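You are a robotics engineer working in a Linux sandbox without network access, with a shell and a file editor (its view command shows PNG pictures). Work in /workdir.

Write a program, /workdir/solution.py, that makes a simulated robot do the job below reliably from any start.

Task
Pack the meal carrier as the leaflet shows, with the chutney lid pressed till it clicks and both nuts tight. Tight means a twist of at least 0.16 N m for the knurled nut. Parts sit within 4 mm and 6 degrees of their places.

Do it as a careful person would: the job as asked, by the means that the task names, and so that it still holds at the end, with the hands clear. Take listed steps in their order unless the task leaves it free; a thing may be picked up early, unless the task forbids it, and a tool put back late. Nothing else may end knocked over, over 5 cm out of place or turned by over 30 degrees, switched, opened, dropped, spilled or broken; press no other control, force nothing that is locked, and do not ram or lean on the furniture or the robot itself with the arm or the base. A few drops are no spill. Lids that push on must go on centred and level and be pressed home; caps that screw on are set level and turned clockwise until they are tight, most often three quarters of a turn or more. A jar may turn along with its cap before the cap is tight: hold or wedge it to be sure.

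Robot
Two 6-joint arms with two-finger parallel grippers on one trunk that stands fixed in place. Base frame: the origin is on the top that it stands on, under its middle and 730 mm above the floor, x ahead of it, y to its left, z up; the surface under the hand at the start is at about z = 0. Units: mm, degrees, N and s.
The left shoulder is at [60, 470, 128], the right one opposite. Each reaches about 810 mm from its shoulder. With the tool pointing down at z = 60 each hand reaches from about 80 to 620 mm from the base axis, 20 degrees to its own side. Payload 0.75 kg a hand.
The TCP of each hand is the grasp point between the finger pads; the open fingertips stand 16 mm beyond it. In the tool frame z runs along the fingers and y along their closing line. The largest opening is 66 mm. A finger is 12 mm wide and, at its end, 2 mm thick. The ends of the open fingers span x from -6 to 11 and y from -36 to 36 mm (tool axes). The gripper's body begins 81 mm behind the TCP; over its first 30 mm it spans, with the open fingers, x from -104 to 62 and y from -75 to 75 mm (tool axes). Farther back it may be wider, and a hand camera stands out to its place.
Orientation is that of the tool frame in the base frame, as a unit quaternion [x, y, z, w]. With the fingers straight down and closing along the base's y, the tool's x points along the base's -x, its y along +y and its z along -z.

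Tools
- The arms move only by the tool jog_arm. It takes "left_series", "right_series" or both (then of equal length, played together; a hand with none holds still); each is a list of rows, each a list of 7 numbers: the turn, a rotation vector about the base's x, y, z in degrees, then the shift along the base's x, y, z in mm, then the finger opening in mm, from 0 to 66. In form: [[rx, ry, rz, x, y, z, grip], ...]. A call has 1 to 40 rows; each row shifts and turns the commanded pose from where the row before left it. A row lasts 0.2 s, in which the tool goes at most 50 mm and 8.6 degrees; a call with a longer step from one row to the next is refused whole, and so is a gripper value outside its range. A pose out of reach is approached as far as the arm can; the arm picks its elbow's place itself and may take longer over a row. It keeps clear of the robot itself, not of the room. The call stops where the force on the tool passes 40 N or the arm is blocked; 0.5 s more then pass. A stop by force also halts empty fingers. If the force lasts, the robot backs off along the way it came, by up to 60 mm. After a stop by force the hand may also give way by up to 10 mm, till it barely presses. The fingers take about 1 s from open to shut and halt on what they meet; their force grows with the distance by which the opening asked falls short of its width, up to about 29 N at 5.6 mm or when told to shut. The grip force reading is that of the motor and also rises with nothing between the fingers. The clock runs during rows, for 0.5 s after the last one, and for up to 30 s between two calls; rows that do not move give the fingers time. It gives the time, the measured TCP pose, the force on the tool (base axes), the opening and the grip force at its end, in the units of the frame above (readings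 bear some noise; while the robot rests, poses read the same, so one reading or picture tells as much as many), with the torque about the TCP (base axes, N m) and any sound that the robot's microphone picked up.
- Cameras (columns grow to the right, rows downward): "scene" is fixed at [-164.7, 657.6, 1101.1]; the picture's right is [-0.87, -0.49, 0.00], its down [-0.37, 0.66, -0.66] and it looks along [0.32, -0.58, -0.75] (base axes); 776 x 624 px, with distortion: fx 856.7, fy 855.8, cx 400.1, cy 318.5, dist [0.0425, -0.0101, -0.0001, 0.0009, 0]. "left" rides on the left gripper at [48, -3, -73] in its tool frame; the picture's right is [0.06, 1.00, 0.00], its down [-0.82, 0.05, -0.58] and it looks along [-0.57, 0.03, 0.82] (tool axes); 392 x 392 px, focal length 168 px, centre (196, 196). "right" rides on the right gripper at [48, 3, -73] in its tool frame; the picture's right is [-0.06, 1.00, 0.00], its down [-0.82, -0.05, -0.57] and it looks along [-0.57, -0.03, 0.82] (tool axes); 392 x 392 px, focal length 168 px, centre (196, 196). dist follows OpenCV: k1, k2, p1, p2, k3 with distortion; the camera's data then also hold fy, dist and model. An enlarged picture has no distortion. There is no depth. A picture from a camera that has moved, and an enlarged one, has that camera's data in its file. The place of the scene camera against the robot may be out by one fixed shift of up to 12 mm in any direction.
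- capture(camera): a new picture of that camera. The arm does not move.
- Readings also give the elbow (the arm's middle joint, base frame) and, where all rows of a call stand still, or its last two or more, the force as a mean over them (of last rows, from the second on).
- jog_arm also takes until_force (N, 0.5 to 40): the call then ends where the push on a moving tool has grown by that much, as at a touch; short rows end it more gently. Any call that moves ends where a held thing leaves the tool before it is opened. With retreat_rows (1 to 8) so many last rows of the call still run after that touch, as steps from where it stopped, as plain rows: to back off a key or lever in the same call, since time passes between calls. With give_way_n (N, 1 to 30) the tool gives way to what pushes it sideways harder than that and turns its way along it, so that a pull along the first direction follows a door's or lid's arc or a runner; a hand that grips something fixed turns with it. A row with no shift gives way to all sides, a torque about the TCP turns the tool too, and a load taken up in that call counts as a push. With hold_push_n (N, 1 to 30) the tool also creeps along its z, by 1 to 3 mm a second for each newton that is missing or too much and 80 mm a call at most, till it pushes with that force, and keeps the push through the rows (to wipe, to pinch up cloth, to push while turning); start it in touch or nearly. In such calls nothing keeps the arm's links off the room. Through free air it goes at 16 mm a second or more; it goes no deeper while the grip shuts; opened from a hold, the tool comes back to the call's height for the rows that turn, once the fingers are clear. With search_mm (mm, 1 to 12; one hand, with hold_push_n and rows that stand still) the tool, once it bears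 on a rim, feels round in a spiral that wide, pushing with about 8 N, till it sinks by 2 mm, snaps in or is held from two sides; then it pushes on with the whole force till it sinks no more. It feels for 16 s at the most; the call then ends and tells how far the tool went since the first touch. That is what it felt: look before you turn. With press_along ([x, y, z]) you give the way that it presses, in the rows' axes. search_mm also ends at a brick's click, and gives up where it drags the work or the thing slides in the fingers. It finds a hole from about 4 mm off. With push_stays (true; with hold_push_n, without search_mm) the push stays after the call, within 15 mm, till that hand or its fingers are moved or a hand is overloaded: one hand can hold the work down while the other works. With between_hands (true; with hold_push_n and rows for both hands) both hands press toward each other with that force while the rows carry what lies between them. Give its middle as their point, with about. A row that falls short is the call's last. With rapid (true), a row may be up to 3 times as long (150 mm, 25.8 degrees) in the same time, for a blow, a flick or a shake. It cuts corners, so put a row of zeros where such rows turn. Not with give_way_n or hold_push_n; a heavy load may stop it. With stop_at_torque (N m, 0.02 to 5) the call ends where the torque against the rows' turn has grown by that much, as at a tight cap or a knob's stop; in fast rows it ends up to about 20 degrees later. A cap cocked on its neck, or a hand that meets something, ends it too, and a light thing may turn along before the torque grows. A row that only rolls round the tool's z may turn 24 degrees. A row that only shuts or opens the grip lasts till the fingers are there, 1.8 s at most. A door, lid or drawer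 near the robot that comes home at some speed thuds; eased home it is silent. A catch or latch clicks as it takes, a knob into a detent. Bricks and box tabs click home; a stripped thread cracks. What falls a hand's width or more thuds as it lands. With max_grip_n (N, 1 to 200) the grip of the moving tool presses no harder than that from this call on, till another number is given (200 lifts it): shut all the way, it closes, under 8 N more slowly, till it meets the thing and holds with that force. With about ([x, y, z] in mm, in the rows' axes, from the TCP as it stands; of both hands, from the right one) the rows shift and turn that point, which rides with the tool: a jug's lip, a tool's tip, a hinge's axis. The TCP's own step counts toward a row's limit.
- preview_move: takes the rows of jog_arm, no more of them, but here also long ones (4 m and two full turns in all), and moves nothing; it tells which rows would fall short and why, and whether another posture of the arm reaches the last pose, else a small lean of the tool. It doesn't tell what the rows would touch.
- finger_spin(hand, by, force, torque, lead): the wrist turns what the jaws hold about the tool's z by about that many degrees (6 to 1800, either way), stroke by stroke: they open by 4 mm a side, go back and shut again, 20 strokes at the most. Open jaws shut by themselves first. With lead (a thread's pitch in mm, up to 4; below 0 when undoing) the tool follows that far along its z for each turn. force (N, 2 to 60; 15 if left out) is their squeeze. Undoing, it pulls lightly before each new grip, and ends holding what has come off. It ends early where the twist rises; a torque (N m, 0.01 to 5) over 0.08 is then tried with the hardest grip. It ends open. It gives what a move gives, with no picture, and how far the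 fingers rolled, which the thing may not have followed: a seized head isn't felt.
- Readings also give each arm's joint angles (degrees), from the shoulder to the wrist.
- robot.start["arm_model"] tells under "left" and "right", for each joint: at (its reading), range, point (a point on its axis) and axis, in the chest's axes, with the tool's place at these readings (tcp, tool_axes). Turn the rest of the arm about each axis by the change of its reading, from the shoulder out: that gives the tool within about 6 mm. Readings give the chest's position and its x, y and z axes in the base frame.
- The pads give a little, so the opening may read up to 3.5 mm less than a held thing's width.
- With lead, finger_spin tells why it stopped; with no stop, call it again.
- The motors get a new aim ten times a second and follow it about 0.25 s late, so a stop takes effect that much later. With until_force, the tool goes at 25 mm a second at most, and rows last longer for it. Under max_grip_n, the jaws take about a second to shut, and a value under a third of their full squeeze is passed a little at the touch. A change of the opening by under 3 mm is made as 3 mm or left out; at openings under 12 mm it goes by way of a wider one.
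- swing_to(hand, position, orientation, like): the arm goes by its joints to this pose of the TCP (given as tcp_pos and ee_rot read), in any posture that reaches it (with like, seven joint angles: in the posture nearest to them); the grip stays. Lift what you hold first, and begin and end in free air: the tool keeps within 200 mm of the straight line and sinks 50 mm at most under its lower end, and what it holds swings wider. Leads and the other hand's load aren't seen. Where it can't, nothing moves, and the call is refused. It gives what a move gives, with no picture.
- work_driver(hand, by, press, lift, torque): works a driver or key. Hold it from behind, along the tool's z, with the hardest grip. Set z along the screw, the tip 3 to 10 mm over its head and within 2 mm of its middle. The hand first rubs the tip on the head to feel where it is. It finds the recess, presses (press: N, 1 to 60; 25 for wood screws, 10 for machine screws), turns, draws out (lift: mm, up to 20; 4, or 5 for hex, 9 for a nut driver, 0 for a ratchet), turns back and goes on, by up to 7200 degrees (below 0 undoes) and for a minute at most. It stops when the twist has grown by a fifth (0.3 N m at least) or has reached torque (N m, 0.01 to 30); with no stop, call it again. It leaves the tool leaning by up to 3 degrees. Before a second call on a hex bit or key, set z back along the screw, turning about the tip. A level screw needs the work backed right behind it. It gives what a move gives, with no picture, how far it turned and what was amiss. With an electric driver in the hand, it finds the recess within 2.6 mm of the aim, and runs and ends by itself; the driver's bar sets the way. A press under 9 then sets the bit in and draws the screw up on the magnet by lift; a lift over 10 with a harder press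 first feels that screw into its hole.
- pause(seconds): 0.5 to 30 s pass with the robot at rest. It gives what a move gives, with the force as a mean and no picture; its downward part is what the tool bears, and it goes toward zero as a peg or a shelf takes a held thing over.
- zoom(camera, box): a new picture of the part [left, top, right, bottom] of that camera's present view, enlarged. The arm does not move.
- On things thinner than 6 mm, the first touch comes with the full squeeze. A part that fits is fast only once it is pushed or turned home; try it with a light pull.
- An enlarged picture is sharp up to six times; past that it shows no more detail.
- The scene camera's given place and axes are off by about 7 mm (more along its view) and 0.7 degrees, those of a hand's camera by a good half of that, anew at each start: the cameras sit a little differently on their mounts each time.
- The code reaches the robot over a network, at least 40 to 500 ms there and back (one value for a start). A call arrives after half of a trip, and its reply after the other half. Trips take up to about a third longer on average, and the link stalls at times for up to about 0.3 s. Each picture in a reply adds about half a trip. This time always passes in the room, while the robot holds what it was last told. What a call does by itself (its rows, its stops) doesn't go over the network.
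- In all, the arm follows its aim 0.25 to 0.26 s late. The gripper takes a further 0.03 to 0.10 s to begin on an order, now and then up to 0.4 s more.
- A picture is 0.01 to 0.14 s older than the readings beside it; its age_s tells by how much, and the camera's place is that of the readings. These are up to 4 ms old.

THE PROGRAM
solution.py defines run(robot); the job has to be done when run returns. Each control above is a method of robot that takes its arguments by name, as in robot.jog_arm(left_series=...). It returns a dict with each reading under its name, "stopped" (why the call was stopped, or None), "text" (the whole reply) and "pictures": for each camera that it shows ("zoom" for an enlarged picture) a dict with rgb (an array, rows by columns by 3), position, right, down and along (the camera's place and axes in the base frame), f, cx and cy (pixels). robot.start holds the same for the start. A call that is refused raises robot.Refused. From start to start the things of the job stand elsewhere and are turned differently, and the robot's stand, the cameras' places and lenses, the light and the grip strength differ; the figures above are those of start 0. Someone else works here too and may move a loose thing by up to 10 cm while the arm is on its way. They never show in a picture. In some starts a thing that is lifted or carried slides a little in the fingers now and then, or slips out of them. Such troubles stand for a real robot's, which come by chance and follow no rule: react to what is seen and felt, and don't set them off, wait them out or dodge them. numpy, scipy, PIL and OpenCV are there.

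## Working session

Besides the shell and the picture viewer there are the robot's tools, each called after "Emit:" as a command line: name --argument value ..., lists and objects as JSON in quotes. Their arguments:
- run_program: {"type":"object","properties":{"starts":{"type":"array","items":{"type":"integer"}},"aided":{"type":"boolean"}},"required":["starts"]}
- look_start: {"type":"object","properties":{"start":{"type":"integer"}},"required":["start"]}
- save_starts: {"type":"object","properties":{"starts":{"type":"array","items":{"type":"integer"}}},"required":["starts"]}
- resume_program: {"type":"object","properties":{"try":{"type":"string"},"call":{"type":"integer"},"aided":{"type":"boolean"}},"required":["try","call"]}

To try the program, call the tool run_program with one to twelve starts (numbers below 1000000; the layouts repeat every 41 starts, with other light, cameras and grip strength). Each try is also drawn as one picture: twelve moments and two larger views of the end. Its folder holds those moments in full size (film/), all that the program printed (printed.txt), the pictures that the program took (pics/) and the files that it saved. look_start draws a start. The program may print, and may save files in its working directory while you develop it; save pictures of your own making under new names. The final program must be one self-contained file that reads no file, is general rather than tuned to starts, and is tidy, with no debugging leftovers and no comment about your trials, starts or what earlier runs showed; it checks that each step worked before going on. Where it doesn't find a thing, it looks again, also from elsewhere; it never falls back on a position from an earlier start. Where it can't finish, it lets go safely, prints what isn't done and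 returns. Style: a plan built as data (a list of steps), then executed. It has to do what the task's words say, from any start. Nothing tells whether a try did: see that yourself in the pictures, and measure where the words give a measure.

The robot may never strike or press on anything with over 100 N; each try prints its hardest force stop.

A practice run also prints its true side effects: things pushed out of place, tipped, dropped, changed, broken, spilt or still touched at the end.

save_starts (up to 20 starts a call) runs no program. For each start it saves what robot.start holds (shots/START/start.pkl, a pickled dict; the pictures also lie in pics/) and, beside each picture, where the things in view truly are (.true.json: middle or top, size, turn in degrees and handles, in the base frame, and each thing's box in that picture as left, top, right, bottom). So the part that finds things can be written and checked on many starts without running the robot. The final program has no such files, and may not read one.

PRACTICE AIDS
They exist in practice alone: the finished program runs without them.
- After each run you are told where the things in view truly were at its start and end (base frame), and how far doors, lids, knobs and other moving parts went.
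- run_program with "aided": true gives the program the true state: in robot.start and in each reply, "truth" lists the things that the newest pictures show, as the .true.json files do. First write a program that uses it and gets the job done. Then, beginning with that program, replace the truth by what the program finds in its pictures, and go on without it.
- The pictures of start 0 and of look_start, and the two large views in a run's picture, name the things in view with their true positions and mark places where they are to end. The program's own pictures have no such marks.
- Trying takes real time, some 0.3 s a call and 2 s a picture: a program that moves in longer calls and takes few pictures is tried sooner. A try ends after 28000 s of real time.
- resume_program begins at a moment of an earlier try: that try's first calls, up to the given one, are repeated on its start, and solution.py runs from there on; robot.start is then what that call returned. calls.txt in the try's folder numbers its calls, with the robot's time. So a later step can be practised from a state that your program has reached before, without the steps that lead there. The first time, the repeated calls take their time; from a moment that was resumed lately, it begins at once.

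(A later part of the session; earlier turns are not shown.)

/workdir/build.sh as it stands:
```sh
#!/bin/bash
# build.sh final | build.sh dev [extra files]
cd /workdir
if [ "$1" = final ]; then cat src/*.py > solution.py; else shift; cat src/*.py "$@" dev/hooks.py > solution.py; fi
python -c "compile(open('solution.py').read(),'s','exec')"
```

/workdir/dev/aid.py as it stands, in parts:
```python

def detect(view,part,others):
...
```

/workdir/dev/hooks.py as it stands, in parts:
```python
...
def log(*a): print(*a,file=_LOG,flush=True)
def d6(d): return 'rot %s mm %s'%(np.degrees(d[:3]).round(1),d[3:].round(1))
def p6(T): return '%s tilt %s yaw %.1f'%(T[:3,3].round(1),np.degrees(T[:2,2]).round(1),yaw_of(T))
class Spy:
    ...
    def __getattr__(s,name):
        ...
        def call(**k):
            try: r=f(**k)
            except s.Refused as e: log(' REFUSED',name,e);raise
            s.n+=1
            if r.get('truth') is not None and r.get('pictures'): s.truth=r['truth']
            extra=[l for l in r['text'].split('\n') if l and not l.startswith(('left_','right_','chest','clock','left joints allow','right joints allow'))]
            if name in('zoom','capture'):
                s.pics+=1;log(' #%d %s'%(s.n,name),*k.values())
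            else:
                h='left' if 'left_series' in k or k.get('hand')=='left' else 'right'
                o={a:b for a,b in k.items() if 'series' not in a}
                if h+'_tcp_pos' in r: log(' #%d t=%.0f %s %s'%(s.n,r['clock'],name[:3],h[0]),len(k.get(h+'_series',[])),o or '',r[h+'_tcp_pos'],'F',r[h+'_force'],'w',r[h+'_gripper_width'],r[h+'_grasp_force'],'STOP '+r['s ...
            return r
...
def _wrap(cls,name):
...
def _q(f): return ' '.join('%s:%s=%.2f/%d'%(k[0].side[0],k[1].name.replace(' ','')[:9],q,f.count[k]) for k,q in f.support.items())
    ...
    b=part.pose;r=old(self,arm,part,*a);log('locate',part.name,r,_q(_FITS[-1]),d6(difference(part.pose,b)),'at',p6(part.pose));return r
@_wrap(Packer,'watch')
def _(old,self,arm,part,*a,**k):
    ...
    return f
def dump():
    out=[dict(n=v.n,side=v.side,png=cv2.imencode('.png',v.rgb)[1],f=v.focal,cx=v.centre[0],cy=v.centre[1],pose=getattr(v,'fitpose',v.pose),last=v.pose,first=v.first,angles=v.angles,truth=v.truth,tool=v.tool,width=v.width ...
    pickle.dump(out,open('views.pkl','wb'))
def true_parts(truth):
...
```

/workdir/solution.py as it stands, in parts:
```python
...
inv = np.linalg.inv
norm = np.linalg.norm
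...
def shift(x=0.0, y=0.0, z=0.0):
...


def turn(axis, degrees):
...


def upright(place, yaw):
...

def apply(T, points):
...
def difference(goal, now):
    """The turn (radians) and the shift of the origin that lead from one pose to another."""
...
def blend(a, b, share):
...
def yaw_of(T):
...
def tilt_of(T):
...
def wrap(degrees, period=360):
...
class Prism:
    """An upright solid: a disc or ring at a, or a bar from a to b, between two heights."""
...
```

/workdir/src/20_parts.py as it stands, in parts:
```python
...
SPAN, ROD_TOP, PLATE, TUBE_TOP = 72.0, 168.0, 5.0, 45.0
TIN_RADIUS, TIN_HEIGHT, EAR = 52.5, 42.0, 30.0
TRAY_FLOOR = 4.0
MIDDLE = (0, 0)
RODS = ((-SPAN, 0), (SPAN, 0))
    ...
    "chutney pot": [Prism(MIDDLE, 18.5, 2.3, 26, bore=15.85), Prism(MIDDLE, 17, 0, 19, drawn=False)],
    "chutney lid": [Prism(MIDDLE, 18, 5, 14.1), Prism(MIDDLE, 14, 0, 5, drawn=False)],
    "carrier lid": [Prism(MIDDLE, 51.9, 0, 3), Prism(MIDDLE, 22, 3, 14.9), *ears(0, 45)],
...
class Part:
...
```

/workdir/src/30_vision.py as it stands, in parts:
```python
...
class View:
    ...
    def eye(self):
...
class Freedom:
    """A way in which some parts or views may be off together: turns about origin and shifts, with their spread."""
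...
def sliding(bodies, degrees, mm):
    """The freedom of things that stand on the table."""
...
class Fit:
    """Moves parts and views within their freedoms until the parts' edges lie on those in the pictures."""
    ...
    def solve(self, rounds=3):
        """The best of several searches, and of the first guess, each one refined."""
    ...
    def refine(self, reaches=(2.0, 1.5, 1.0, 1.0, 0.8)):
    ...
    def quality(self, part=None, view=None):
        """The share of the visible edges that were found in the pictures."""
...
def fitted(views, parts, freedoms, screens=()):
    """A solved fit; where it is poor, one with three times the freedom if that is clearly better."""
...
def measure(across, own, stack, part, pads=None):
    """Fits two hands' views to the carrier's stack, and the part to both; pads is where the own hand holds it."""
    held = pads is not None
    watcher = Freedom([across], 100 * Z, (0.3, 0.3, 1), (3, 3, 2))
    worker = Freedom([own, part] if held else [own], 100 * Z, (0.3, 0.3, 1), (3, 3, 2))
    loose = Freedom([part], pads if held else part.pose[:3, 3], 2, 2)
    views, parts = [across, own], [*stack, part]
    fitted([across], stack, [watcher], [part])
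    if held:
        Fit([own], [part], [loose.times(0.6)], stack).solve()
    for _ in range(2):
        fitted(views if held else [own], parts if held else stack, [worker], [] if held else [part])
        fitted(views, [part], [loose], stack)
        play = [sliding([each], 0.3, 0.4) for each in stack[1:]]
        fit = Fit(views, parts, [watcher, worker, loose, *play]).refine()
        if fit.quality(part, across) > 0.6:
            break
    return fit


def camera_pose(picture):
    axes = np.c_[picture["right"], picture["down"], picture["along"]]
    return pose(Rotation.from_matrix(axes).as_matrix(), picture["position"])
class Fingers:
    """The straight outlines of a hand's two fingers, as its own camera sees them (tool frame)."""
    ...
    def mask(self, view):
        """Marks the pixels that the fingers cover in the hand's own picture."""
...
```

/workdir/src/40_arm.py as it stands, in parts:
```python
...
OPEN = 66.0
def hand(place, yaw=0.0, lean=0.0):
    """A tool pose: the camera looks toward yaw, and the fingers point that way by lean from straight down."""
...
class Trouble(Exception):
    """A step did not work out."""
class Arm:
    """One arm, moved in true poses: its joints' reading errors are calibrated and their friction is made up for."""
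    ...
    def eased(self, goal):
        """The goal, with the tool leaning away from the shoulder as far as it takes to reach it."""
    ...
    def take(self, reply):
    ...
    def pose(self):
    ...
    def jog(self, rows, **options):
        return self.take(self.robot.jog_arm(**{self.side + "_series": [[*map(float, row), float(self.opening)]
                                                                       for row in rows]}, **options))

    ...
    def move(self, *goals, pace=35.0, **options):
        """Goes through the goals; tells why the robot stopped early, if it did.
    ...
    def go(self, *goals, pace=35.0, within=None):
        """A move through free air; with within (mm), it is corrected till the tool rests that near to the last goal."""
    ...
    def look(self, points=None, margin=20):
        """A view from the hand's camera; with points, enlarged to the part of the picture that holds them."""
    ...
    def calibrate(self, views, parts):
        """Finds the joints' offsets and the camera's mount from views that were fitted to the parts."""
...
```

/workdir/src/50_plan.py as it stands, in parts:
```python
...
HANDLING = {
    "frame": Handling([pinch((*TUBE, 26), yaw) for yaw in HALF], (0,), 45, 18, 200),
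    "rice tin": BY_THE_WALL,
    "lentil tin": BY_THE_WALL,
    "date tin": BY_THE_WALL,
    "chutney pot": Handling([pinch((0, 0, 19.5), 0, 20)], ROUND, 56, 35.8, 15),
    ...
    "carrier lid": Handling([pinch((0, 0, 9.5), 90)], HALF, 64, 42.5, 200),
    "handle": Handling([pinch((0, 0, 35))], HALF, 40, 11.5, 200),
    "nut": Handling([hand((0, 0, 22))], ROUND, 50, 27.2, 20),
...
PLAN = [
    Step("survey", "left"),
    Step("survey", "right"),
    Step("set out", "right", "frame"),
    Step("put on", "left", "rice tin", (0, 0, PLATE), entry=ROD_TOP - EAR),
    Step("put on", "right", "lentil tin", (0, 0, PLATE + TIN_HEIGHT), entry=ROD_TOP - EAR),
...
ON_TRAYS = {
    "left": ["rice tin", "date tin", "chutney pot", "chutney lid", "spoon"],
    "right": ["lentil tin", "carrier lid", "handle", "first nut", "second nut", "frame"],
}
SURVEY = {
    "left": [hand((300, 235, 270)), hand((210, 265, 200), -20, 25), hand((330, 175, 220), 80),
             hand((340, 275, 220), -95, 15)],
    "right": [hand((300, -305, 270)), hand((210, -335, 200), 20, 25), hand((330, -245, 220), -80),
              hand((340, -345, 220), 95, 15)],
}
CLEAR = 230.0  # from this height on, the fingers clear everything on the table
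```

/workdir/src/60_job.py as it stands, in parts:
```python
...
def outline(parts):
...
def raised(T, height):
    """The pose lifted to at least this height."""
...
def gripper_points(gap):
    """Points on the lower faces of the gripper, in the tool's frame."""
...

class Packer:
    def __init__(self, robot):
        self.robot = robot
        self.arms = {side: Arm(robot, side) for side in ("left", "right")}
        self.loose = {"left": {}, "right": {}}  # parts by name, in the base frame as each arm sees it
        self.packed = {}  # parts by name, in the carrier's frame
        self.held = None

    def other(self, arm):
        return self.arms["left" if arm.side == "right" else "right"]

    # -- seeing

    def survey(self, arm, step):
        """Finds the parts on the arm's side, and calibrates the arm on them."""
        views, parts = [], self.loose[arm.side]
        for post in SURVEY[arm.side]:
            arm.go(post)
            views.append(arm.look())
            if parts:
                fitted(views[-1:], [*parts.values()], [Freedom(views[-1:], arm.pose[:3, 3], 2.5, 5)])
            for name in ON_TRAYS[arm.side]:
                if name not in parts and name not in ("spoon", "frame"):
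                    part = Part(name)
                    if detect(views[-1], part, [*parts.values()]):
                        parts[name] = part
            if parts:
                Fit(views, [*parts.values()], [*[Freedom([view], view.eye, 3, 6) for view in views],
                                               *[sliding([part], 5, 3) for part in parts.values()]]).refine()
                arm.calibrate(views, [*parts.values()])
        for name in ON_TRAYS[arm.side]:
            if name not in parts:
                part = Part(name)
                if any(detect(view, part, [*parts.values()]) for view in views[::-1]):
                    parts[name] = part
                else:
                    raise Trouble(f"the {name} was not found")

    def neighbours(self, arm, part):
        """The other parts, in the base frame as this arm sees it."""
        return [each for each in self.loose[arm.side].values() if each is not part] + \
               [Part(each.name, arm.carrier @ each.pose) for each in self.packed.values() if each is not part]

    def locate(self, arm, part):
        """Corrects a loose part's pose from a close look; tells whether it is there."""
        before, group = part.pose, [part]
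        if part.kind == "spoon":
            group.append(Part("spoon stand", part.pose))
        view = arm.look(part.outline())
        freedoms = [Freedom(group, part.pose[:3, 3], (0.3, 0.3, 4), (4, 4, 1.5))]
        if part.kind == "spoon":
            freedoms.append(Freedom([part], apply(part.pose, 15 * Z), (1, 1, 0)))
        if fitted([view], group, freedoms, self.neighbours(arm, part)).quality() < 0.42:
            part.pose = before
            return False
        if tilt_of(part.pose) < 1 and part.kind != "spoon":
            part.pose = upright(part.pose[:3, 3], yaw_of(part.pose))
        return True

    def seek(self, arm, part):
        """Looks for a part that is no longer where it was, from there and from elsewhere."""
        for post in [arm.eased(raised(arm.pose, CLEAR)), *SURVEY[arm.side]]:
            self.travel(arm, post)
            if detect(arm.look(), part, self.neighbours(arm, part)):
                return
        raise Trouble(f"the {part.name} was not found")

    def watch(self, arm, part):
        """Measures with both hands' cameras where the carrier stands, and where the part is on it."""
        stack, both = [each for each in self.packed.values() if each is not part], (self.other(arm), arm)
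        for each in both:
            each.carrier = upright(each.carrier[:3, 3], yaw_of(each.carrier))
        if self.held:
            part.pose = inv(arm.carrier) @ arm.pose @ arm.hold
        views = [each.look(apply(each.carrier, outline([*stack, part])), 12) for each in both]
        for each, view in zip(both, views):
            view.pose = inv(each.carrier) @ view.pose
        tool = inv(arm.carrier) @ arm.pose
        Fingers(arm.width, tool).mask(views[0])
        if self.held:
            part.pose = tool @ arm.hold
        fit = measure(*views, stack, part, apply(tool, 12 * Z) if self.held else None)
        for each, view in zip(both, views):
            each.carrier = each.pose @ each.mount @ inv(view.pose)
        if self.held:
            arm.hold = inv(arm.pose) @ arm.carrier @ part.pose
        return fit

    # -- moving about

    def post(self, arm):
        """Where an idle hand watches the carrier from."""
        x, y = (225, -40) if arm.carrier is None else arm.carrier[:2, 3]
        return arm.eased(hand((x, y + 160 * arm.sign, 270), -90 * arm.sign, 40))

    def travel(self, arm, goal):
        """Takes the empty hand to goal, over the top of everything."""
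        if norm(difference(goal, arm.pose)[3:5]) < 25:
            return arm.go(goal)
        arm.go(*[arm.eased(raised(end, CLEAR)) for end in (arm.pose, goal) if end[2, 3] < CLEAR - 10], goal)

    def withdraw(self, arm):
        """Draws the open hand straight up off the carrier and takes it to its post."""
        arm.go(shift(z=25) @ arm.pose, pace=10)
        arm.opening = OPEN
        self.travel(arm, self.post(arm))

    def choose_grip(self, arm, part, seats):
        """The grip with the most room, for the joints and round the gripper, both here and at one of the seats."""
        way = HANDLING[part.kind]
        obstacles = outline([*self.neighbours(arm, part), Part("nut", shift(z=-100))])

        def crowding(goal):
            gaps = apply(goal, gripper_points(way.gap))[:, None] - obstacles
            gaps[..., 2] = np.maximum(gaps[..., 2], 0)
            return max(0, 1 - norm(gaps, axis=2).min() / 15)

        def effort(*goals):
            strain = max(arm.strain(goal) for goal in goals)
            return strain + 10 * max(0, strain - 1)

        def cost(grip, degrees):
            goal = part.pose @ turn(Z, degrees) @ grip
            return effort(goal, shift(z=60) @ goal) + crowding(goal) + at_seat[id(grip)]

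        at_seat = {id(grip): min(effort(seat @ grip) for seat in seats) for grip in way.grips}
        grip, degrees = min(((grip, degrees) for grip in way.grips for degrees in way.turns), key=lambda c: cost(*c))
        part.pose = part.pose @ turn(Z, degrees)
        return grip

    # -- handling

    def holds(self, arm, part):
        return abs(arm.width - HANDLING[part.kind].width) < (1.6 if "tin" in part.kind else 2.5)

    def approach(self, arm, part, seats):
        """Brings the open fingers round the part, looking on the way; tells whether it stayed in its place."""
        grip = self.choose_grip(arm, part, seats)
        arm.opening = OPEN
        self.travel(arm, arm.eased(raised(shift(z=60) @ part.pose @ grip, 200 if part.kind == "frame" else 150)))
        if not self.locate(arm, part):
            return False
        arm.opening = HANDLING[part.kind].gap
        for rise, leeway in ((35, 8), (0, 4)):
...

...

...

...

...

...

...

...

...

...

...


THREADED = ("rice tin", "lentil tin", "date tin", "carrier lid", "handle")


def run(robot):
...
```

View /tmp/m.png

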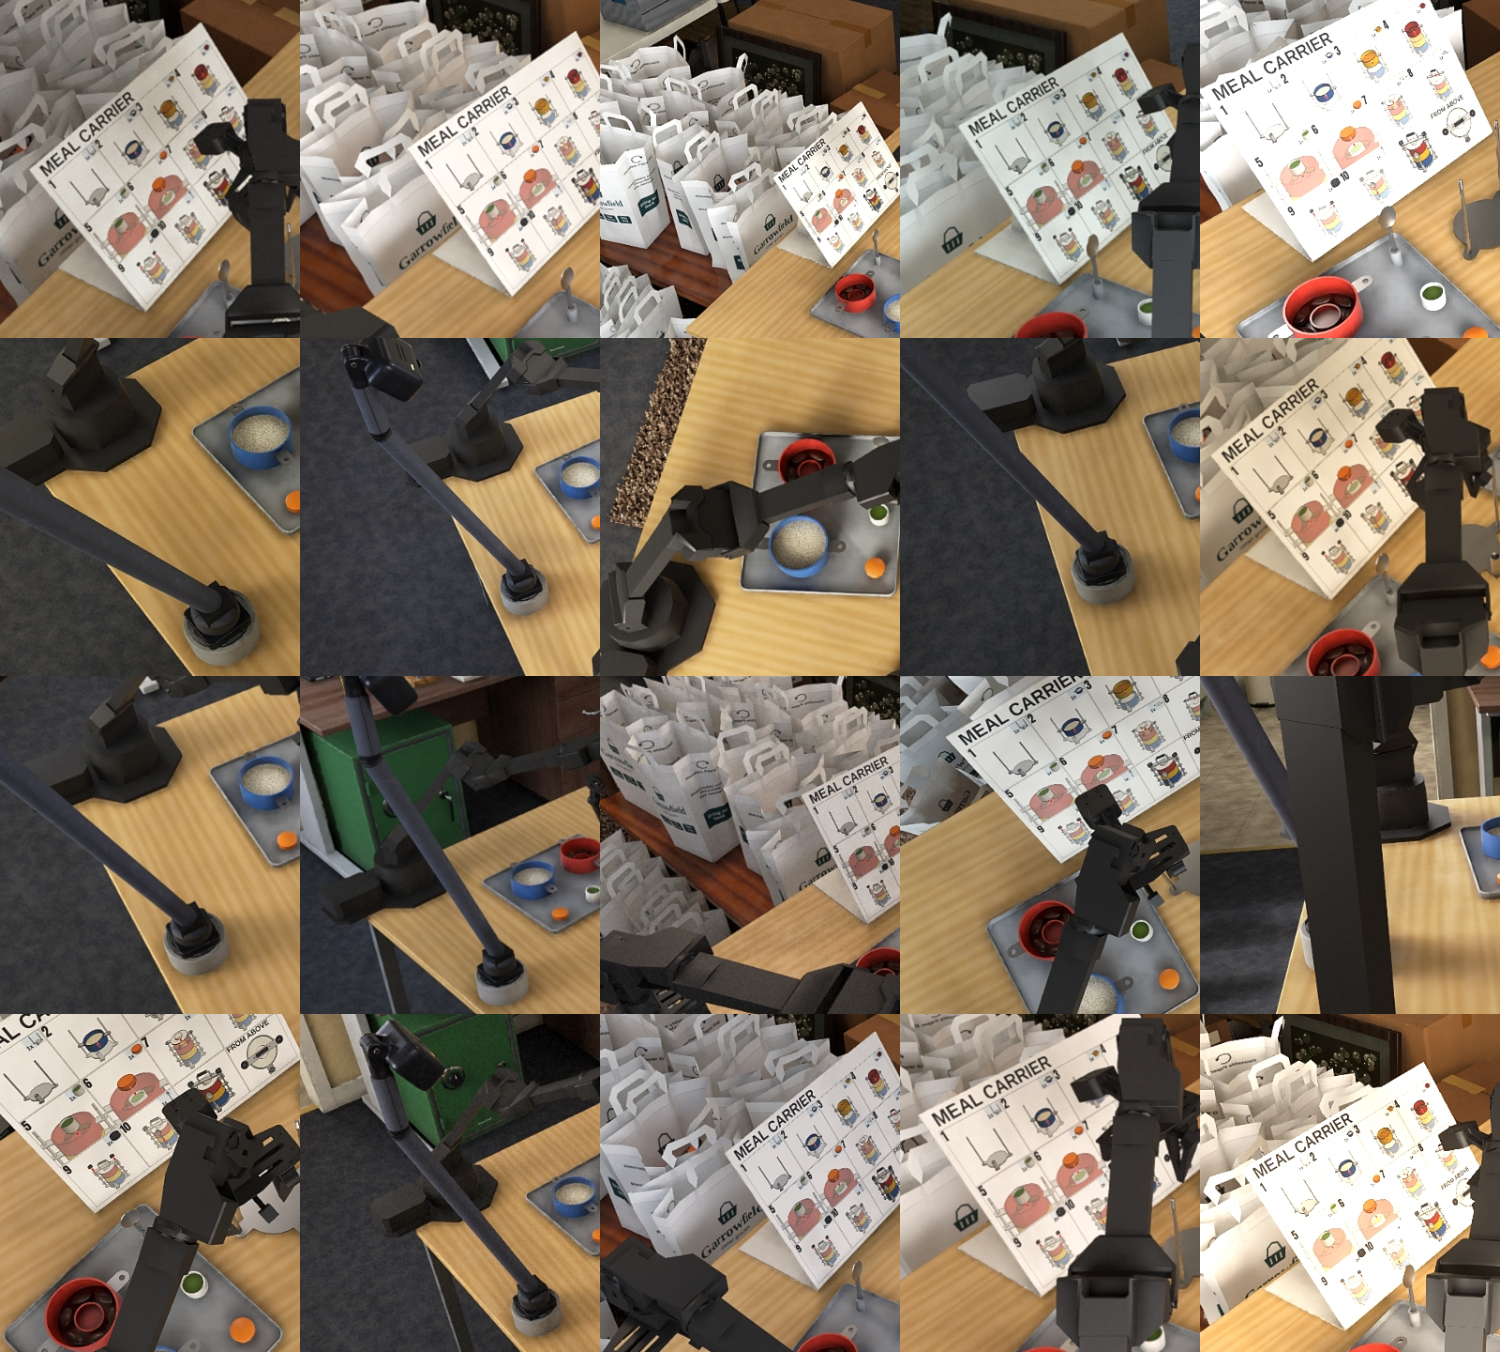

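```bash
cd /workdir && cp -r src /tmp/src_bak1 && python - <<'E'
import re
s=open('src/60_job.py').read()
head=s[:s.index('class Packer:')]
body='''class Packer:
    def __init__(self, robot):
        self.robot = robot
        self.arms = {side: Arm(robot, side) for side in ("left", "right")}
        self.loose = {"left": {}, "right": {}}  # parts by name, in the base frame as each arm sees it
        self.packed = {}  # parts by name, in the carrier's frame
        self.held = None

    def other(self, arm):
        return self.arms["left" if arm.side == "right" else "right"]

    # -- seeing

    def neighbours(self, arm, part):
        """The other parts, in the base frame as this arm sees it."""
        return [each for each in self.loose[arm.side].values() if each is not part] + \\
               [Part(name, arm.carrier @ each.pose) for name, each in self.packed.items() if name != part.name]

    def locate(self, arm, part):
        """Corrects a loose part's pose from a close look; tells whether it is there."""
        before, group = part.pose, [part]
        if part.kind == "spoon":
            group.append(Part("spoon stand", part.pose))
        view = arm.look(part.outline())
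        freedoms = [Freedom(group, part.pose[:3, 3], (0.3, 0.3, 4), (4, 4, 1.5))]
        if part.kind == "spoon":
            freedoms.append(Freedom([part], apply(part.pose, 15 * Z), (1, 1, 0)))
        if fitted([view], group, freedoms, self.neighbours(arm, part)).quality() < 0.42:
            part.pose = before
            return False
        if tilt_of(part.pose) < 1 and part.kind != "spoon":
            part.pose = upright(part.pose[:3, 3], yaw_of(part.pose))
        return True

    def seek(self, arm, part):
        """Looks for a part that is no longer where it was, from there and from elsewhere."""
        arm.opening = OPEN
        for post in [arm.eased(raised(arm.pose, CLEAR)), *SURVEY[arm.side]]:
            self.travel(arm, post)
            if detect(arm.look(), part, self.neighbours(arm, part)):
                return
        raise Trouble(f"the {part.name} was not found")

    def watch(self, arm, part):
        """Measures with both hands' cameras where the carrier stands; gives the part as it lies in its frame."""
        stack, both = [each for name, each in self.packed.items() if name != part.name], (self.other(arm), arm)
        seen = Part(part.name, inv(arm.carrier) @ (arm.pose @ arm.hold if self.held else part.pose))
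        views = [each.look(apply(each.carrier, outline([*stack, seen])), 12) for each in both]
        for each, view in zip(both, views):
            view.pose = inv(levelled(each.carrier)) @ view.pose
        tool = views[1].pose @ inv(arm.mount)
        Fingers(arm.width, tool).mask(views[0])
        if self.held:
            seen.pose = tool @ arm.hold
        fit = measure(*views, stack, seen, apply(tool, 12 * Z) if self.held else None)
        if fit.quality(view=views[0]) < 0.4:
            raise Trouble("the carrier is not where it was")
        for each, view in zip(both, views):
            each.carrier = each.pose @ each.mount @ inv(view.pose)
        if fit.quality(seen) < 0.4:
            raise Trouble(f"the {part.name} is not where it was expected")
        part.pose = arm.carrier @ seen.pose
        if self.held:
            arm.hold = inv(arm.pose) @ part.pose
        return seen

    # -- moving about

    def post(self, arm):
        """Where an idle hand watches the carrier from."""
        x, y = (225, -40) if arm.carrier is None else arm.carrier[:2, 3]
        return arm.eased(hand((x, y + 160 * arm.sign, 270), -90 * arm.sign, 40))

    def travel(self, arm, goal):
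        """Takes the empty hand to goal, over the top of everything."""
        if norm(difference(goal, arm.pose)[3:5]) < 25:
            return arm.go(goal)
        arm.go(*[arm.eased(raised(end, CLEAR)) for end in (arm.pose, goal) if end[2, 3] < CLEAR - 10], goal)

    def withdraw(self, arm, rise=25):
        """Draws the hand straight up off the carrier and takes it to its post."""
        arm.go(shift(z=rise) @ arm.pose, pace=10)
        arm.opening = OPEN
        self.travel(arm, self.post(arm))

    def choose_grip(self, arm, part, seats):
        """The grip with the most room, for the joints and round the gripper, both here and at one of the seats."""
        way = HANDLING[part.kind]
        obstacles = outline(self.neighbours(arm, part))

        def crowding(goal):
            gaps = apply(goal, gripper_points(way.gap))[:, None] - obstacles
            gaps[..., 2] = np.maximum(gaps[..., 2], 0)
            return max(0, 1 - norm(gaps, axis=2).min(initial=15) / 15)

        def effort(*goals):
            strain = max(arm.strain(goal) for goal in goals)
            return strain + 10 * max(0, strain - 1)

        def cost(grip, degrees):
            goal = part.pose @ turn(Z, degrees) @ grip
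            return effort(goal, shift(z=60) @ goal) + crowding(goal) + at_seat[id(grip)]

        at_seat = {id(grip): min(effort(seat @ grip) for seat in seats) for grip in way.grips}
        grip, degrees = min(((grip, degrees) for grip in way.grips for degrees in way.turns), key=lambda c: cost(*c))
        part.pose = part.pose @ turn(Z, degrees)
        return grip

    # -- handling

    def holds(self, arm, part):
        return abs(arm.width - HANDLING[part.kind].width) < (1.6 if "tin" in part.kind else 2.5)

    def approach(self, arm, part, seats):
        """Brings the open fingers round the part, looking on the way; tells whether it stayed in its place."""
        grip = self.choose_grip(arm, part, seats)
        arm.opening = OPEN
        self.travel(arm, arm.eased(raised(shift(z=60) @ part.pose @ grip, 200 if part.kind == "frame" else 150)))
        if not self.locate(arm, part):
            return False
        arm.opening = HANDLING[part.kind].gap
        for rise, leeway in ((35, 8), (0, 4)):
            goal = shift(z=rise) @ part.pose @ grip
            arm.go(goal, pace=20 if rise else 10, within=2 if rise else 1)
            if not self.locate(arm, part) or norm(difference(shift(z=rise) @ part.pose @ grip, goal)[3:]) > leeway:
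                arm.go(shift(z=45 - rise) @ arm.pose, pace=10)
                return False
        if norm(difference(part.pose @ grip, arm.pose)[3:]) > 1.5:
            arm.go(part.pose @ grip, pace=10, within=1)
        return True

    def fetch(self, arm, part, seats):
        """Picks the part up, holding it so that it can go to one of the seats (base frame)."""
        way = HANDLING[part.kind]
        for _ in range(4):
            if self.approach(arm, part, seats):
                hold = inv(arm.pose) @ part.pose
                arm.grip(0, way.force)
                if self.holds(arm, part):
                    self.held, arm.hold = part, hold
                    return
                arm.grip(way.gap)
                arm.go(shift(z=45) @ arm.pose, pace=10)
            self.seek(arm, part)
        raise Trouble(f"the {part.name} could not be picked up")

    def release(self, arm):
        """Opens the fingers just clear of the held part."""
        part, self.held = self.held, None
        arm.grip(HANDLING[part.kind].width + 9)

    def line_up(self, arm, step):
        """Fetches the part and brings it just over its entry; gives the tool's goal for any height of the part."""
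        seats = [upright(step.seat, degrees) for degrees in step.turns]
        over = max(step.entry + 15, ROD_TOP + 12 if step.part != "spoon" else 0)
        part = self.loose[arm.side][step.part]
        if not self.held:
            self.fetch(arm, part, [arm.carrier @ raised(seat, over) for seat in seats])
        seat = min(seats, key=lambda seat: arm.strain(arm.carrier @ raised(seat, over) @ inv(arm.hold)))

        def goal(height):
            return arm.carrier @ shift(z=height - seat[2, 3]) @ seat @ inv(arm.hold)

        arm.go(raised(arm.pose, min(arm.pose[2, 3] + 35, goal(over)[2, 3])), pace=10)
        arm.go(raised(arm.pose, goal(over)[2, 3]), goal(over), pace=25)
        self.watch(arm, part)
        arm.go(goal(step.entry + 14), pace=15)
        for attempt in range(6):
            arm.go(goal(step.entry + 6), pace=8, within=0.7 * step.play)
            if offset(self.watch(arm, part), seat) < step.play * (1 + attempt / 8):
                return part, goal
        raise Trouble(f"the {part.name} could not be lined up")

    def lower(self, arm, part, goal, heights, pace):
        """Lowers the held part through these heights and checks that it went along."""
        for height in heights:
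            if arm.move(goal(height), pace=pace):
                raise Trouble(f"the {part.name} jammed or slipped")
        seen = self.watch(arm, part)
        if seen.pose[2, 3] > heights[-1] + 5 or tilt_of(seen.pose) > 5:
            raise Trouble(f"the {part.name} caught on something")

    def accept(self, arm, step):
        """Takes the open hand away and checks that the part sits in its place."""
        self.withdraw(arm)
        seen = self.watch(arm, self.loose[arm.side][step.part])
        if not seated(seen, step):
            raise Trouble(f"the {step.part} does not sit in its place")
        self.packed[step.part] = seen
        del self.loose[arm.side][step.part]

    # -- the actions of the plan

    def survey(self, arm, step):
        """Finds the parts on the arm's side, and calibrates the arm on them."""
        views, parts = [], self.loose[arm.side]
        for post in SURVEY[arm.side]:
            arm.go(post)
            views.append(arm.look())
            if parts:
                fitted(views[-1:], [*parts.values()], [Freedom(views[-1:], arm.pose[:3, 3], 2.5, 5)])
            for name in ON_TRAYS[arm.side]:
                if name not in parts and name not in ("spoon", "frame"):
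                    part = Part(name)
                    if detect(views[-1], part, [*parts.values()]):
                        parts[name] = part
            if parts:
                Fit(views, [*parts.values()], [*[Freedom([view], view.eye, 3, 6) for view in views],
                                               *[sliding([part], 5, 3) for part in parts.values()]]).refine()
                arm.calibrate(views, [*parts.values()])
        for name in ON_TRAYS[arm.side]:
            if name not in parts:
                part = Part(name)
                if any(detect(view, part, [*parts.values()]) for view in views[::-1]):
                    parts[name] = part
                else:
                    raise Trouble(f"the {name} was not found")

    def set_out(self, arm, step):
        """Stands the frame between the trays, where both hands reach all of it."""
        frame = self.loose[arm.side][step.part]
        self.travel(self.other(arm), self.post(self.other(arm)))
        low = 105 + max(part.pose[1, 3] for part in self.loose["right"].values() if part is not frame)
        high = min(part.pose[1, 3] for part in self.loose["left"].values()) - 138
        place = upright((225, np.clip(-40, low, high) if low < high else (low + high) / 2, 0), 180)
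        if not self.held:
            self.fetch(arm, frame, [place])
        ends = [upright((*end[:2, 3], 25), yaw_of(end)) for end in (arm.pose @ arm.hold, place)]
        arm.go(*[blend(*ends, share) @ inv(arm.hold) for share in (0, 0.5, 1)], pace=20)
        arm.go(shift(z=8) @ place @ inv(arm.hold), pace=10, within=2)
        arm.go(shift(z=-3) @ place @ inv(arm.hold), pace=5)
        frame.pose = upright((*(arm.pose @ arm.hold)[:2, 3], 0), yaw_of(arm.pose @ arm.hold))
        self.release(arm)
        self.withdraw(arm, 70)
        for each in self.arms.values():
            seen = Part("frame", frame.pose)
            freedom = Freedom([seen], frame.pose[:3, 3], (0, 0, 2), (7, 7, 2))
            if fitted([each.look(seen.outline(), 30)], [seen], [freedom]).quality() < 0.45:
                raise Trouble("the frame does not stand where it was put")
            each.carrier = seen.pose
        self.packed[step.part] = Part(step.part, np.eye(4))
        del self.loose[arm.side][step.part]

    def put_on(self, arm, step):
        part, goal = self.line_up(arm, step)
        floor = step.seat[2] + max(step.aim, 0)
        inside = max(step.entry - 12, floor + 4)
        self.lower(arm, part, goal, (step.entry + 1, inside), 5)
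        if inside > floor + 10:
            self.lower(arm, part, goal, np.linspace(inside, floor + 6, int((inside - floor) / 25) + 2)[1:], 8)
            arm.go(goal(floor + 4), pace=5, within=1)
        arm.go(goal(step.seat[2] + step.aim), pace=4)
        seen = self.watch(arm, part)
        if seen.pose[2, 3] > floor + 4:
            raise Trouble(f"the {part.name} did not go down to its place")
        self.release(arm)
        part.pose = shift(z=step.seat[2] - seen.pose[2, 3]) @ part.pose
        self.accept(arm, step)

    def press(self, arm, step):
        """Presses the lid home with the shut fingertips, harder each time till it has clicked."""
        lid = Part(step.part, arm.carrier @ self.packed[step.part].pose)

        def goal(rise):
            return shift(*lid.pose[:3, 3]) @ hand((0, 0, CAP_TOP + 16 + rise), 180) @ shift(x=-3.5)

        arm.opening = 0
        self.travel(arm, goal(20))
        self.watch(arm, lid)
        arm.go(goal(3), pace=8, within=1)
        for force in (15, 22, 30):
            arm.jog([np.zeros(6)] * 10, hold_push_n=force)
            clicked = any("snap" in each.heard for each in self.arms.values())
            if clicked:
                break
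        self.withdraw(arm)
        seen = self.packed[step.part] = self.watch(arm, lid)
        if not seated(seen, step) or not (clicked or seen.pose[2, 3] < step.seat[2] + 0.8):
            raise Trouble(f"the {step.part} did not click home")

    def screw_on(self, arm, step):
        part, goal = self.line_up(arm, step)
        self.lower(arm, part, goal, (step.entry + 1, step.entry - 4), 5)
        arm.move(goal(step.entry - 12), pace=5)
        self.watch(arm, part)
        self.held = None
        for i in range(6):
            z = arm.pose[2, 3]
            arm.take(self.robot.finger_spin(hand=arm.side, by=360 if i == 0 else 900, force=20, torque=0.22, lead=1.0))
            arm.opening, arm.slack = arm.width, np.zeros(6)
            part.pose = shift(z=arm.pose[2, 3] - z) @ part.pose
            self.watch(arm, part)
            if "twist" in arm.reply["text"] or "torque" in (arm.reply["stopped"] or ""):
                break
        self.accept(arm, step)

    # -- carrying out the plan

    def recover(self, arm, step):
        """After a mishap, clears the hand and finds a part that it has lost; tells whether the step is done even so."""
        part = self.loose[arm.side].get(step.part)
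        if self.held and self.holds(arm, self.held):
            return False
        if self.held:
            part.pose, self.held = arm.pose @ arm.hold, None
            arm.grip(HANDLING[part.kind].width + 9)
        if arm.pose[2, 3] < CLEAR:
            arm.go(shift(z=40) @ arm.pose, pace=10)
        if part is None:
            return False
        if self.packed and norm((apply(inv(arm.carrier), part.pose[:3, 3]) - step.seat)[:2]) < 25:
            part.pose = arm.carrier @ upright(step.seat, yaw_of(inv(arm.carrier) @ part.pose))
            self.accept(arm, step)
            return True
        self.seek(arm, part)
        return False

    def perform(self, step):
        arm, action = self.arms[step.side], getattr(self, step.action.replace(" ", "_"))
        for attempt in range(ATTEMPTS):
            try:
                if not (attempt and self.recover(arm, step)):
                    action(arm, step)
                return
            except (Trouble, self.robot.Refused) as error:
                print(f"{step.action} {step.part}: {error}")
        raise Trouble(f"no success in {ATTEMPTS} attempts")


def run(robot):
    packer = Packer(robot)
    for index, step in enumerate(PLAN):
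        try:
            packer.perform(step)
        except Trouble:
            print("Not done:", "; ".join(f"{each.action} {each.part}" for each in PLAN[index:]))
            return
    print("The meal carrier is packed.")
'''
helpers='''def levelled(carrier):
    """The carrier's pose without its apparent tilt, true at the height of its lid."""
    return upright(apply(carrier, 130 * Z) - 130 * Z, yaw_of(carrier))


def offset(part, seat):
    """How far the part's holes, or its foot, lie to the side of their places."""
    guides = [(*rod, EAR * ("tin" in part.kind)) for rod in RODS] if part.kind in THREADED else [(0, 0, 0)]
    return norm((apply(part.pose, guides) - apply(seat, guides))[:, :2], axis=1).max()


def seated(part, step):
    """Whether the part, in the carrier's frame, sits in its place."""
    return norm(part.pose[:3, 3] - step.seat) < 3.8 and tilt_of(part.pose) < 5.5


'''
open('src/60_job.py','w').write(head+helpers+body)
p=open('src/50_plan.py').read()
p=p.replace('CLEAR = 230.0','THREADED = ("rice tin", "lentil tin", "date tin", "carrier lid", "handle")\nATTEMPTS = 4\nCLEAR = 230.0').replace('40, 11.5, 200','40, 12, 200')
open('src/50_plan.py','w').write(p)
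p=open('src/20_parts.py').read()
p=p.replace('TRAY_FLOOR = 4.0','CAP_TOP, TRAY_FLOOR = 14.1, 4.0').replace('Prism(MIDDLE, 18, 5, 14.1)','Prism(MIDDLE, 18, 5, CAP_TOP)')
open('src/20_parts.py','w').write(p)
p=open('src/30_vision.py').read()
p=p.replace('''        if fit.quality(part, across) > 0.6:
            break
    return fit
''','''        if fit.quality(part, across) > 0.6:
            break
    for each in stack[1:]:
        if 0.15 < fit.quality(each) < 0.5:
            Fit(views, [each], [sliding([each], 0.7, 1.2)], [other for other in parts if other is not each]).solve(1)
    return fit
''')
open('src/30_vision.py','w').write(p)
p=open('src/40_arm.py').read()
p=p.replace('''        return self.take(self.robot.jog_arm(**{self.side + "_series": [[*map(float, row), float(self.opening)]
                                                                       for row in rows]}, **options))''','''        series = [[*map(float, row), float(self.opening)] for row in rows]
        self.slack = np.zeros(6) if "hold_push_n" in options else self.slack
        return self.take(self.robot.jog_arm(**{self.side + "_series": series}, **options))''')
open('src/40_arm.py','w').write(p)
h=open('dev/hooks.py').read()
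a=h.index("@_wrap(Packer,'watch')");b=h.index("def dump():")
h=h[:a]+'''_measure=measure
def measure(a,b,stack,part,pads=None):
    f=_measure(a,b,stack,part,pads);log('watch',part.name,p6(part.pose),'|',_q(f))
    T={t.kind:t for t in true_parts(b.truth)}
    if 'frame' in T:
        for t in true_parts(b.truth):
            if t.kind==part.kind and norm((inv(T['frame'].pose)@t.pose)[:2,3]-part.pose[:2,3])<60: log('      truth',(inv(T['frame'].pose)@t.pose)[:3,3].round(1),'tilt',t.tilt,'yaw',wrap(yaw_of(t.pose)-yaw_of(T['frame'].pose)))
    return f
@_wrap(Packer,'watch')
def _(old,self,arm,part,*a,**k):
    c={s:x.carrier for s,x in self.arms.items()};h=arm.hold;f=old(self,arm,part,*a,**k)
    log('     ',*['%s %s'%(s[0],d6(difference(x.carrier@shift(z=100),c[s]@shift(z=100)))) for s,x in self.arms.items()],'slip '+d6(difference(arm.pose@arm.hold,arm.pose@h)) if self.held else '')
    return f
@_wrap(Packer,'recover')
def _(old,self,*a,**k):
    log('RECOVER')
    try: return old(self,*a,**k)
    except Exception as e: log('TROUBLE in recover',repr(e));raise
'''+h[b:]
h=h.replace("s.pics+=1;log(' #%d %s'%(s.n,name),*k.values())","s.pics+=1;log(' #%d %s'%(s.n,name),*k.values(),[l for l in extra if 'heard' in l] or '')")
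open('dev/hooks.py','w').write(h)
E
grep -n "press" -B1 -A3 runs/013_start1/log.txt | head -8 | cut -c1-200; grep -n "goal=lambda" dev/exp.py; ./build.sh dev dev/aid.py && python -m pyflakes solution.py 2>/dev/null | head
```

```text
1:=== STEP 8 press chutney lid from call 239 cpu 1
2- #240 t=396 jog r 34  [225.7, -47.9, 161.8] F [-0.3, 0.2, 0.9] w 0.0 16.5   
3- #241 zoom left [119, 12, 274, 167]
4- #242 zoom right [51, 0, 352, 301]
5:    goal=lambda rise: arm.carrier@shift(*part.pose[:3,3])@hand((0,0,14.5+16+rise),0)@shift(x=-3.5)
```

```bash
cd /workdir && sed -i 's/hand((0, 0, CAP_TOP + 16 + rise), 180)/hand((0, 0, CAP_TOP + 16 + rise), yaw_of(arm.carrier))/' src/60_job.py && ./build.sh dev dev/aid.py
```

```text
(no output)
```

Emit:
run_program --starts '[0,2,3,4,5,6,9,14]' --aided true

```text
start 0: the simulator could not run this start; take another

start 2: the simulator could not run this start; take another

start 3: the simulator could not run this start; take another

start 4: the program did not end by itself; ended at 210 s after 123 calls; force stops 0; side effects: mc lentil is still touched; picture: runs/014_start4/film.png
truly, at the start (base frame, mm): meal carrier frame middle [363.0, -64.0, 84.0], turned -66.0 degrees; rice meal tin middle [256.0, 250.0, 25.0], turned -95.0 degrees; lentil meal tin middle [229.0, -375.0, 25.0], turned -92.0 degrees; date meal tin middle [406.0, 238.0, 25.0], turned -95.0 degrees; chutney pot middle [315.0, 110.0, 17.0], turned -95.0 degrees; meal carrier lid middle [363.0, -378.0, 12.0], turned -92.0 degrees; carrying handle middle [458.0, -366.0, 28.0], turned -92.0 degrees; carrier spoon middle [419.0, 96.0, 67.0], turned -95.0 degrees; chutney lid middle [215.0, 118.0, 12.0], turned -95.0 degrees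; knurled nut middle [237.0, -240.0, 12.0], turned -92.0 degrees; knurled nut middle [337.0, -242.0, 12.0], turned -92.0 degrees; meal tin tray middle [328.0, 209.0, 17.0], turned -95.0 degrees; carrier parts tray middle [324.0, -342.0, 6.0], turned -92.0 degrees
truly, at the end (base frame, mm): meal carrier frame middle [228.0, -38.0, 84.0], turned 179.0 degrees; rice meal tin middle [227.0, -52.0, 26.0], turned -1.0 degrees; lentil meal tin middle [228.0, -52.0, 111.0], turned 179.0 degrees; date meal tin middle [406.0, 238.0, 25.0], turned -95.0 degrees; chutney pot middle [315.0, 110.0, 17.0], turned -95.0 degrees; meal carrier lid middle [363.0, -378.0, 12.0], turned -92.0 degrees; carrying handle middle [458.0, -366.0, 28.0], turned -92.0 degrees; carrier spoon middle [419.0, 96.0, 67.0], turned -95.0 degrees; chutney lid middle [215.0, 118.0, 12.0], turned -95.0 degrees; knurled nut middle [237.0, -240.0, 12.0], turned -92.0 degrees; knurled nut middle [337.0, -242.0, 12.0], turned -92.0 degrees; carrier parts tray middle [324.0, -342.0, 6.0], turned -92.0 degrees; meal tin tray middle [328.0, 209.0, 17.0], turned -95.0 degrees; meal carrier leaflet middle [625.0, -21.0, 133.0], turned -87.0 degrees

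start 5: the program did not end by itself; ended at 391 s after 174 calls; force stops 0; side effects: mc date is still touched; picture: runs/014_start5/film.png
truly, at the start (base frame, mm): meal carrier frame middle [344.0, -87.0, 84.0], turned -90.0 degrees; rice meal tin middle [246.0, 243.0, 25.0], turned -90.0 degrees; lentil meal tin middle [236.0, -365.0, 25.0], turned -91.0 degrees; date meal tin middle [396.0, 242.0, 25.0], turned -90.0 degrees; chutney pot middle [316.0, 107.0, 17.0], turned -90.0 degrees; meal carrier lid middle [370.0, -368.0, 12.0], turned -91.0 degrees; carrying handle middle [464.0, -354.0, 28.0], turned -91.0 degrees; carrier spoon middle [421.0, 102.0, 67.0], turned -90.0 degrees; chutney lid middle [216.0, 108.0, 12.0], turned -90.0 degrees; knurled nut middle [242.0, -231.0, 12.0], turned -91.0 degrees; knurled nut middle [342.0, -232.0, 12.0], turned -91.0 degrees; carrier parts tray middle [331.0, -332.0, 6.0], turned -91.0 degrees; meal tin tray middle [321.0, 207.0, 17.0], turned -90.0 degrees; meal carrier leaflet middle [608.0, -67.0, 133.0], turned -91.0 degrees
truly, at the end (base frame, mm): meal carrier frame middle [226.0, -41.0, 84.0], turned 179.0 degrees; rice meal tin middle [225.0, -53.0, 26.0], turned -1.0 degrees; lentil meal tin middle [226.0, -54.0, 68.0], turned 179.0 degrees; date meal tin middle [228.0, -58.0, 196.0], turned 1.0 degrees; chutney pot middle [316.0, 107.0, 17.0], turned -90.0 degrees; meal carrier lid middle [370.0, -368.0, 12.0], turned -91.0 degrees; carrying handle middle [464.0, -354.0, 28.0], turned -91.0 degrees; carrier spoon middle [421.0, 102.0, 67.0], turned -90.0 degrees; chutney lid middle [216.0, 108.0, 12.0], turned -90.0 degrees; knurled nut middle [242.0, -231.0, 12.0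], turned -91.0 degrees; knurled nut middle [342.0, -232.0, 12.0], turned -91.0 degrees; carrier parts tray middle [331.0, -332.0, 6.0], turned -91.0 degrees; meal tin tray middle [321.0, 207.0, 17.0], turned -90.0 degrees; meal carrier leaflet middle [608.0, -67.0, 133.0], turned -91.0 degrees
put on date tin: the left arm was stopped (stopped in row 6 (left hand): the held thing left the tool; the commanded pose is now the measured one)

start 6: the simulator could not run this start; take another

start 9: the program ran to its end; ended at 1871 s after 540 calls; force stops 0; side effects: none; picture: runs/014_start9/film.png
truly, at the start (base frame, mm): meal carrier frame middle [380.0, -5.0, 84.0], turned -103.0 degrees; rice meal tin middle [268.0, 296.0, 25.0], turned -92.0 degrees; lentil meal tin middle [231.0, -302.0, 25.0], turned -94.0 degrees; date meal tin middle [418.0, 292.0, 25.0], turned -92.0 degrees; chutney pot middle [334.0, 159.0, 17.0], turned -92.0 degrees; meal carrier lid middle [364.0, -311.0, 12.0], turned -94.0 degrees; carrying handle middle [459.0, -302.0, 28.0], turned -94.0 degrees; carrier spoon middle [438.0, 151.0, 67.0], turned -92.0 degrees; chutney lid middle [234.0, 162.0, 12.0], turned -92.0 degrees; knurled nut middle [243.0, -167.0, 12.0], turned -94.0 degrees; knurled nut middle [343.0, -174.0, 12.0], turned -94.0 degrees; meal tin tray middle [342.0, 259.0, 17.0], turned -92.0 degrees; carrier parts tray middle [327.0, -273.0, 6.0], turned -94.0 degrees; meal carrier leaflet middle [625.0, -10.0, 133.0], turned -90.0 degrees
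truly, at the end (base frame, mm): meal carrier frame middle [223.0, -24.0, 84.0], turned -168.0 degrees; rice meal tin middle [226.0, -37.0, 26.0], turned 11.0 degrees; lentil meal tin middle [226.0, -38.0, 68.0], turned -168.0 degrees; date meal tin middle [227.0, -38.0, 110.0], turned 12.0 degrees; meal carrier lid middle [227.0, -37.0, 139.0], turned 12.0 degrees; carrying handle middle [227.0, -36.0, 171.0], turned 12.0 degrees; carrier spoon middle [212.0, 34.0, 68.0], turned -171.0 degrees; knurled nut middle [296.0, -23.0, 163.0], turned 170.0 degrees; knurled nut middle [155.0, -52.0, 162.0], turned -100.0 degrees; carrier parts tray middle [327.0, -273.0, 6.0], turned -94.0 degrees; meal tin tray middle [342.0, 259.0, 17.0], turned -92.0 degrees
put on carrier lid: the carrier lid caught on something
screw on first nut: the first nut is not where it was expected
The meal carrier is packed.
calls 540 pics 197 cpu 483

start 14: the simulator could not run this start; take another
```

```bash
cd /workdir; free -m; nproc; ls runs/014_start4 runs/014_start5; tail -3 runs/014_start4/log.txt | cut -c1-200; tail -8 runs/014_start5/log.txt | cut -c1-200;  grep "STEP" runs/014_start9/log.txt; ls -la runs/014_start9; df -h /workdir | tail -1; dmesg 2>/dev/null | tail -5; cat /sys/fs/cgroup/memory.max /sys/fs/cgroup/memory.peak /sys/fs/cgroup/memory.events 2>/dev/null
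```

```text
               total        used        free      shared  buff/cache   available
Mem:            3984         359        3585          13         259        3624
Swap:              0           0           0
2
runs/014_start4:
calls.txt
film
film.png
log.txt
pics
printed.txt
solution.py
states.pkl

runs/014_start5:
calls.txt
film
film.png
log.txt
pics
printed.txt
solution.py
states.pkl
      l rot [-0.1 -0.   0. ] mm [-0.   0.3  0.2] r rot [-0.1  0.1  0.2] mm [0.2 0.5 0.6] slip rot [ 0.2  0.3 -0.1] mm [ 0.1 -0.1 -0.1]
 #122 t=208 jog r 6  [230.0, -100.0, 154.4] F [0.9, 2.5, -1.6] w 3.2 23.1   
 #123 t=210 jog r 6  [230.4, -100.3, 134.7] F [1.4, 2.5, -2.1] w 3.2 23.0   
 #167 t=377 jog l 3  [449.5, 240.5, 47.9] F [-0.8, -0.1, -0.9] w 21.7 0.1   
 #168 zoom left [0, 0, 310, 310] 
locate date tin True l:datetin=0.77/359 rot [ 0.   0.  -1.4] mm [ 0.6 -0.1  0.2] at [398.  230.1   4.9] tilt [0. 0.] yaw -91.9
 #169 t=379 jog l 3  [448.3, 236.5, 48.0] F [0.5, -0.6, -0.7] w 21.7 0.1   
 #170 t=380 jog l 3  [450.4, 239.7, 47.7] F [0.9, -0.5, -0.4] w 21.7 0.2   
 #171 t=382 jog l 2 {'max_grip_n': 200} [450.3, 239.4, 47.9] F [-1.3, 0.7, -0.5] w 3.0 32.8   [-0.03, -0.18, 0.0]
 #172 t=384 jog l 8  [451.4, 238.8, 83.4] F [-0.4, 0.4, -2.0] w 3.0 32.7   
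 #173 t=391 jog l 31  [234.8, -10.1, 220.3] F [-1.1, 3.6, -4.0] w 3.0 32.8   
=== STEP 0 survey  from call 0 cpu 1
=== STEP 1 survey  from call 9 cpu 2
=== STEP 2 set out frame from call 18 cpu 4
=== STEP 3 put on rice tin from call 36 cpu 5
=== STEP 4 put on lentil tin from call 83 cpu 10
=== STEP 5 put on date tin from call 125 cpu 95
=== STEP 6 put on chutney pot from call 169 cpu 153
=== STEP 7 put on chutney lid from call 231 cpu 233
=== STEP 8 press chutney lid from call 275 cpu 243
=== STEP 9 put on carrier lid from call 285 cpu 245
=== STEP 9 put on carrier lid from call 316 cpu 363
=== STEP 10 put on handle from call 350 cpu 370
=== STEP 11 screw on first nut from call 398 cpu 378
=== STEP 12 screw on second nut from call 438 cpu 459
=== STEP 13 put on spoon from call 499 cpu 475
total 49908
drwxr-xr-x  4 agent agent     4096 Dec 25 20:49 .
drwxr-xr-x 29 agent agent     4096 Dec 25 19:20 ..
-rw-r--r--  1 agent agent    10368 Jan  1  1970 calls.txt
drwxr-xr-x  2 agent agent     4096 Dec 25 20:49 film
-rw-r--r--  1 agent agent  1433847 Jan  1  1970 film.png
-rw-r--r--  1 agent agent    75374 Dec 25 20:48 log.txt
drwxr-xr-x  2 agent agent    20480 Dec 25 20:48 pics
-rw-r--r--  1 agent agent      174 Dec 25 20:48 printed.txt
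-rw-r--r--  1 agent agent    64837 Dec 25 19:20 solution.py
-rw-r--r--  1 agent agent    29349 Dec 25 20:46 states.pkl
-rw-r--r--  1 agent agent 49433034 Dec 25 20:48 views.pkl
/dev/vda        252G  3.1G   79G   4% /
```

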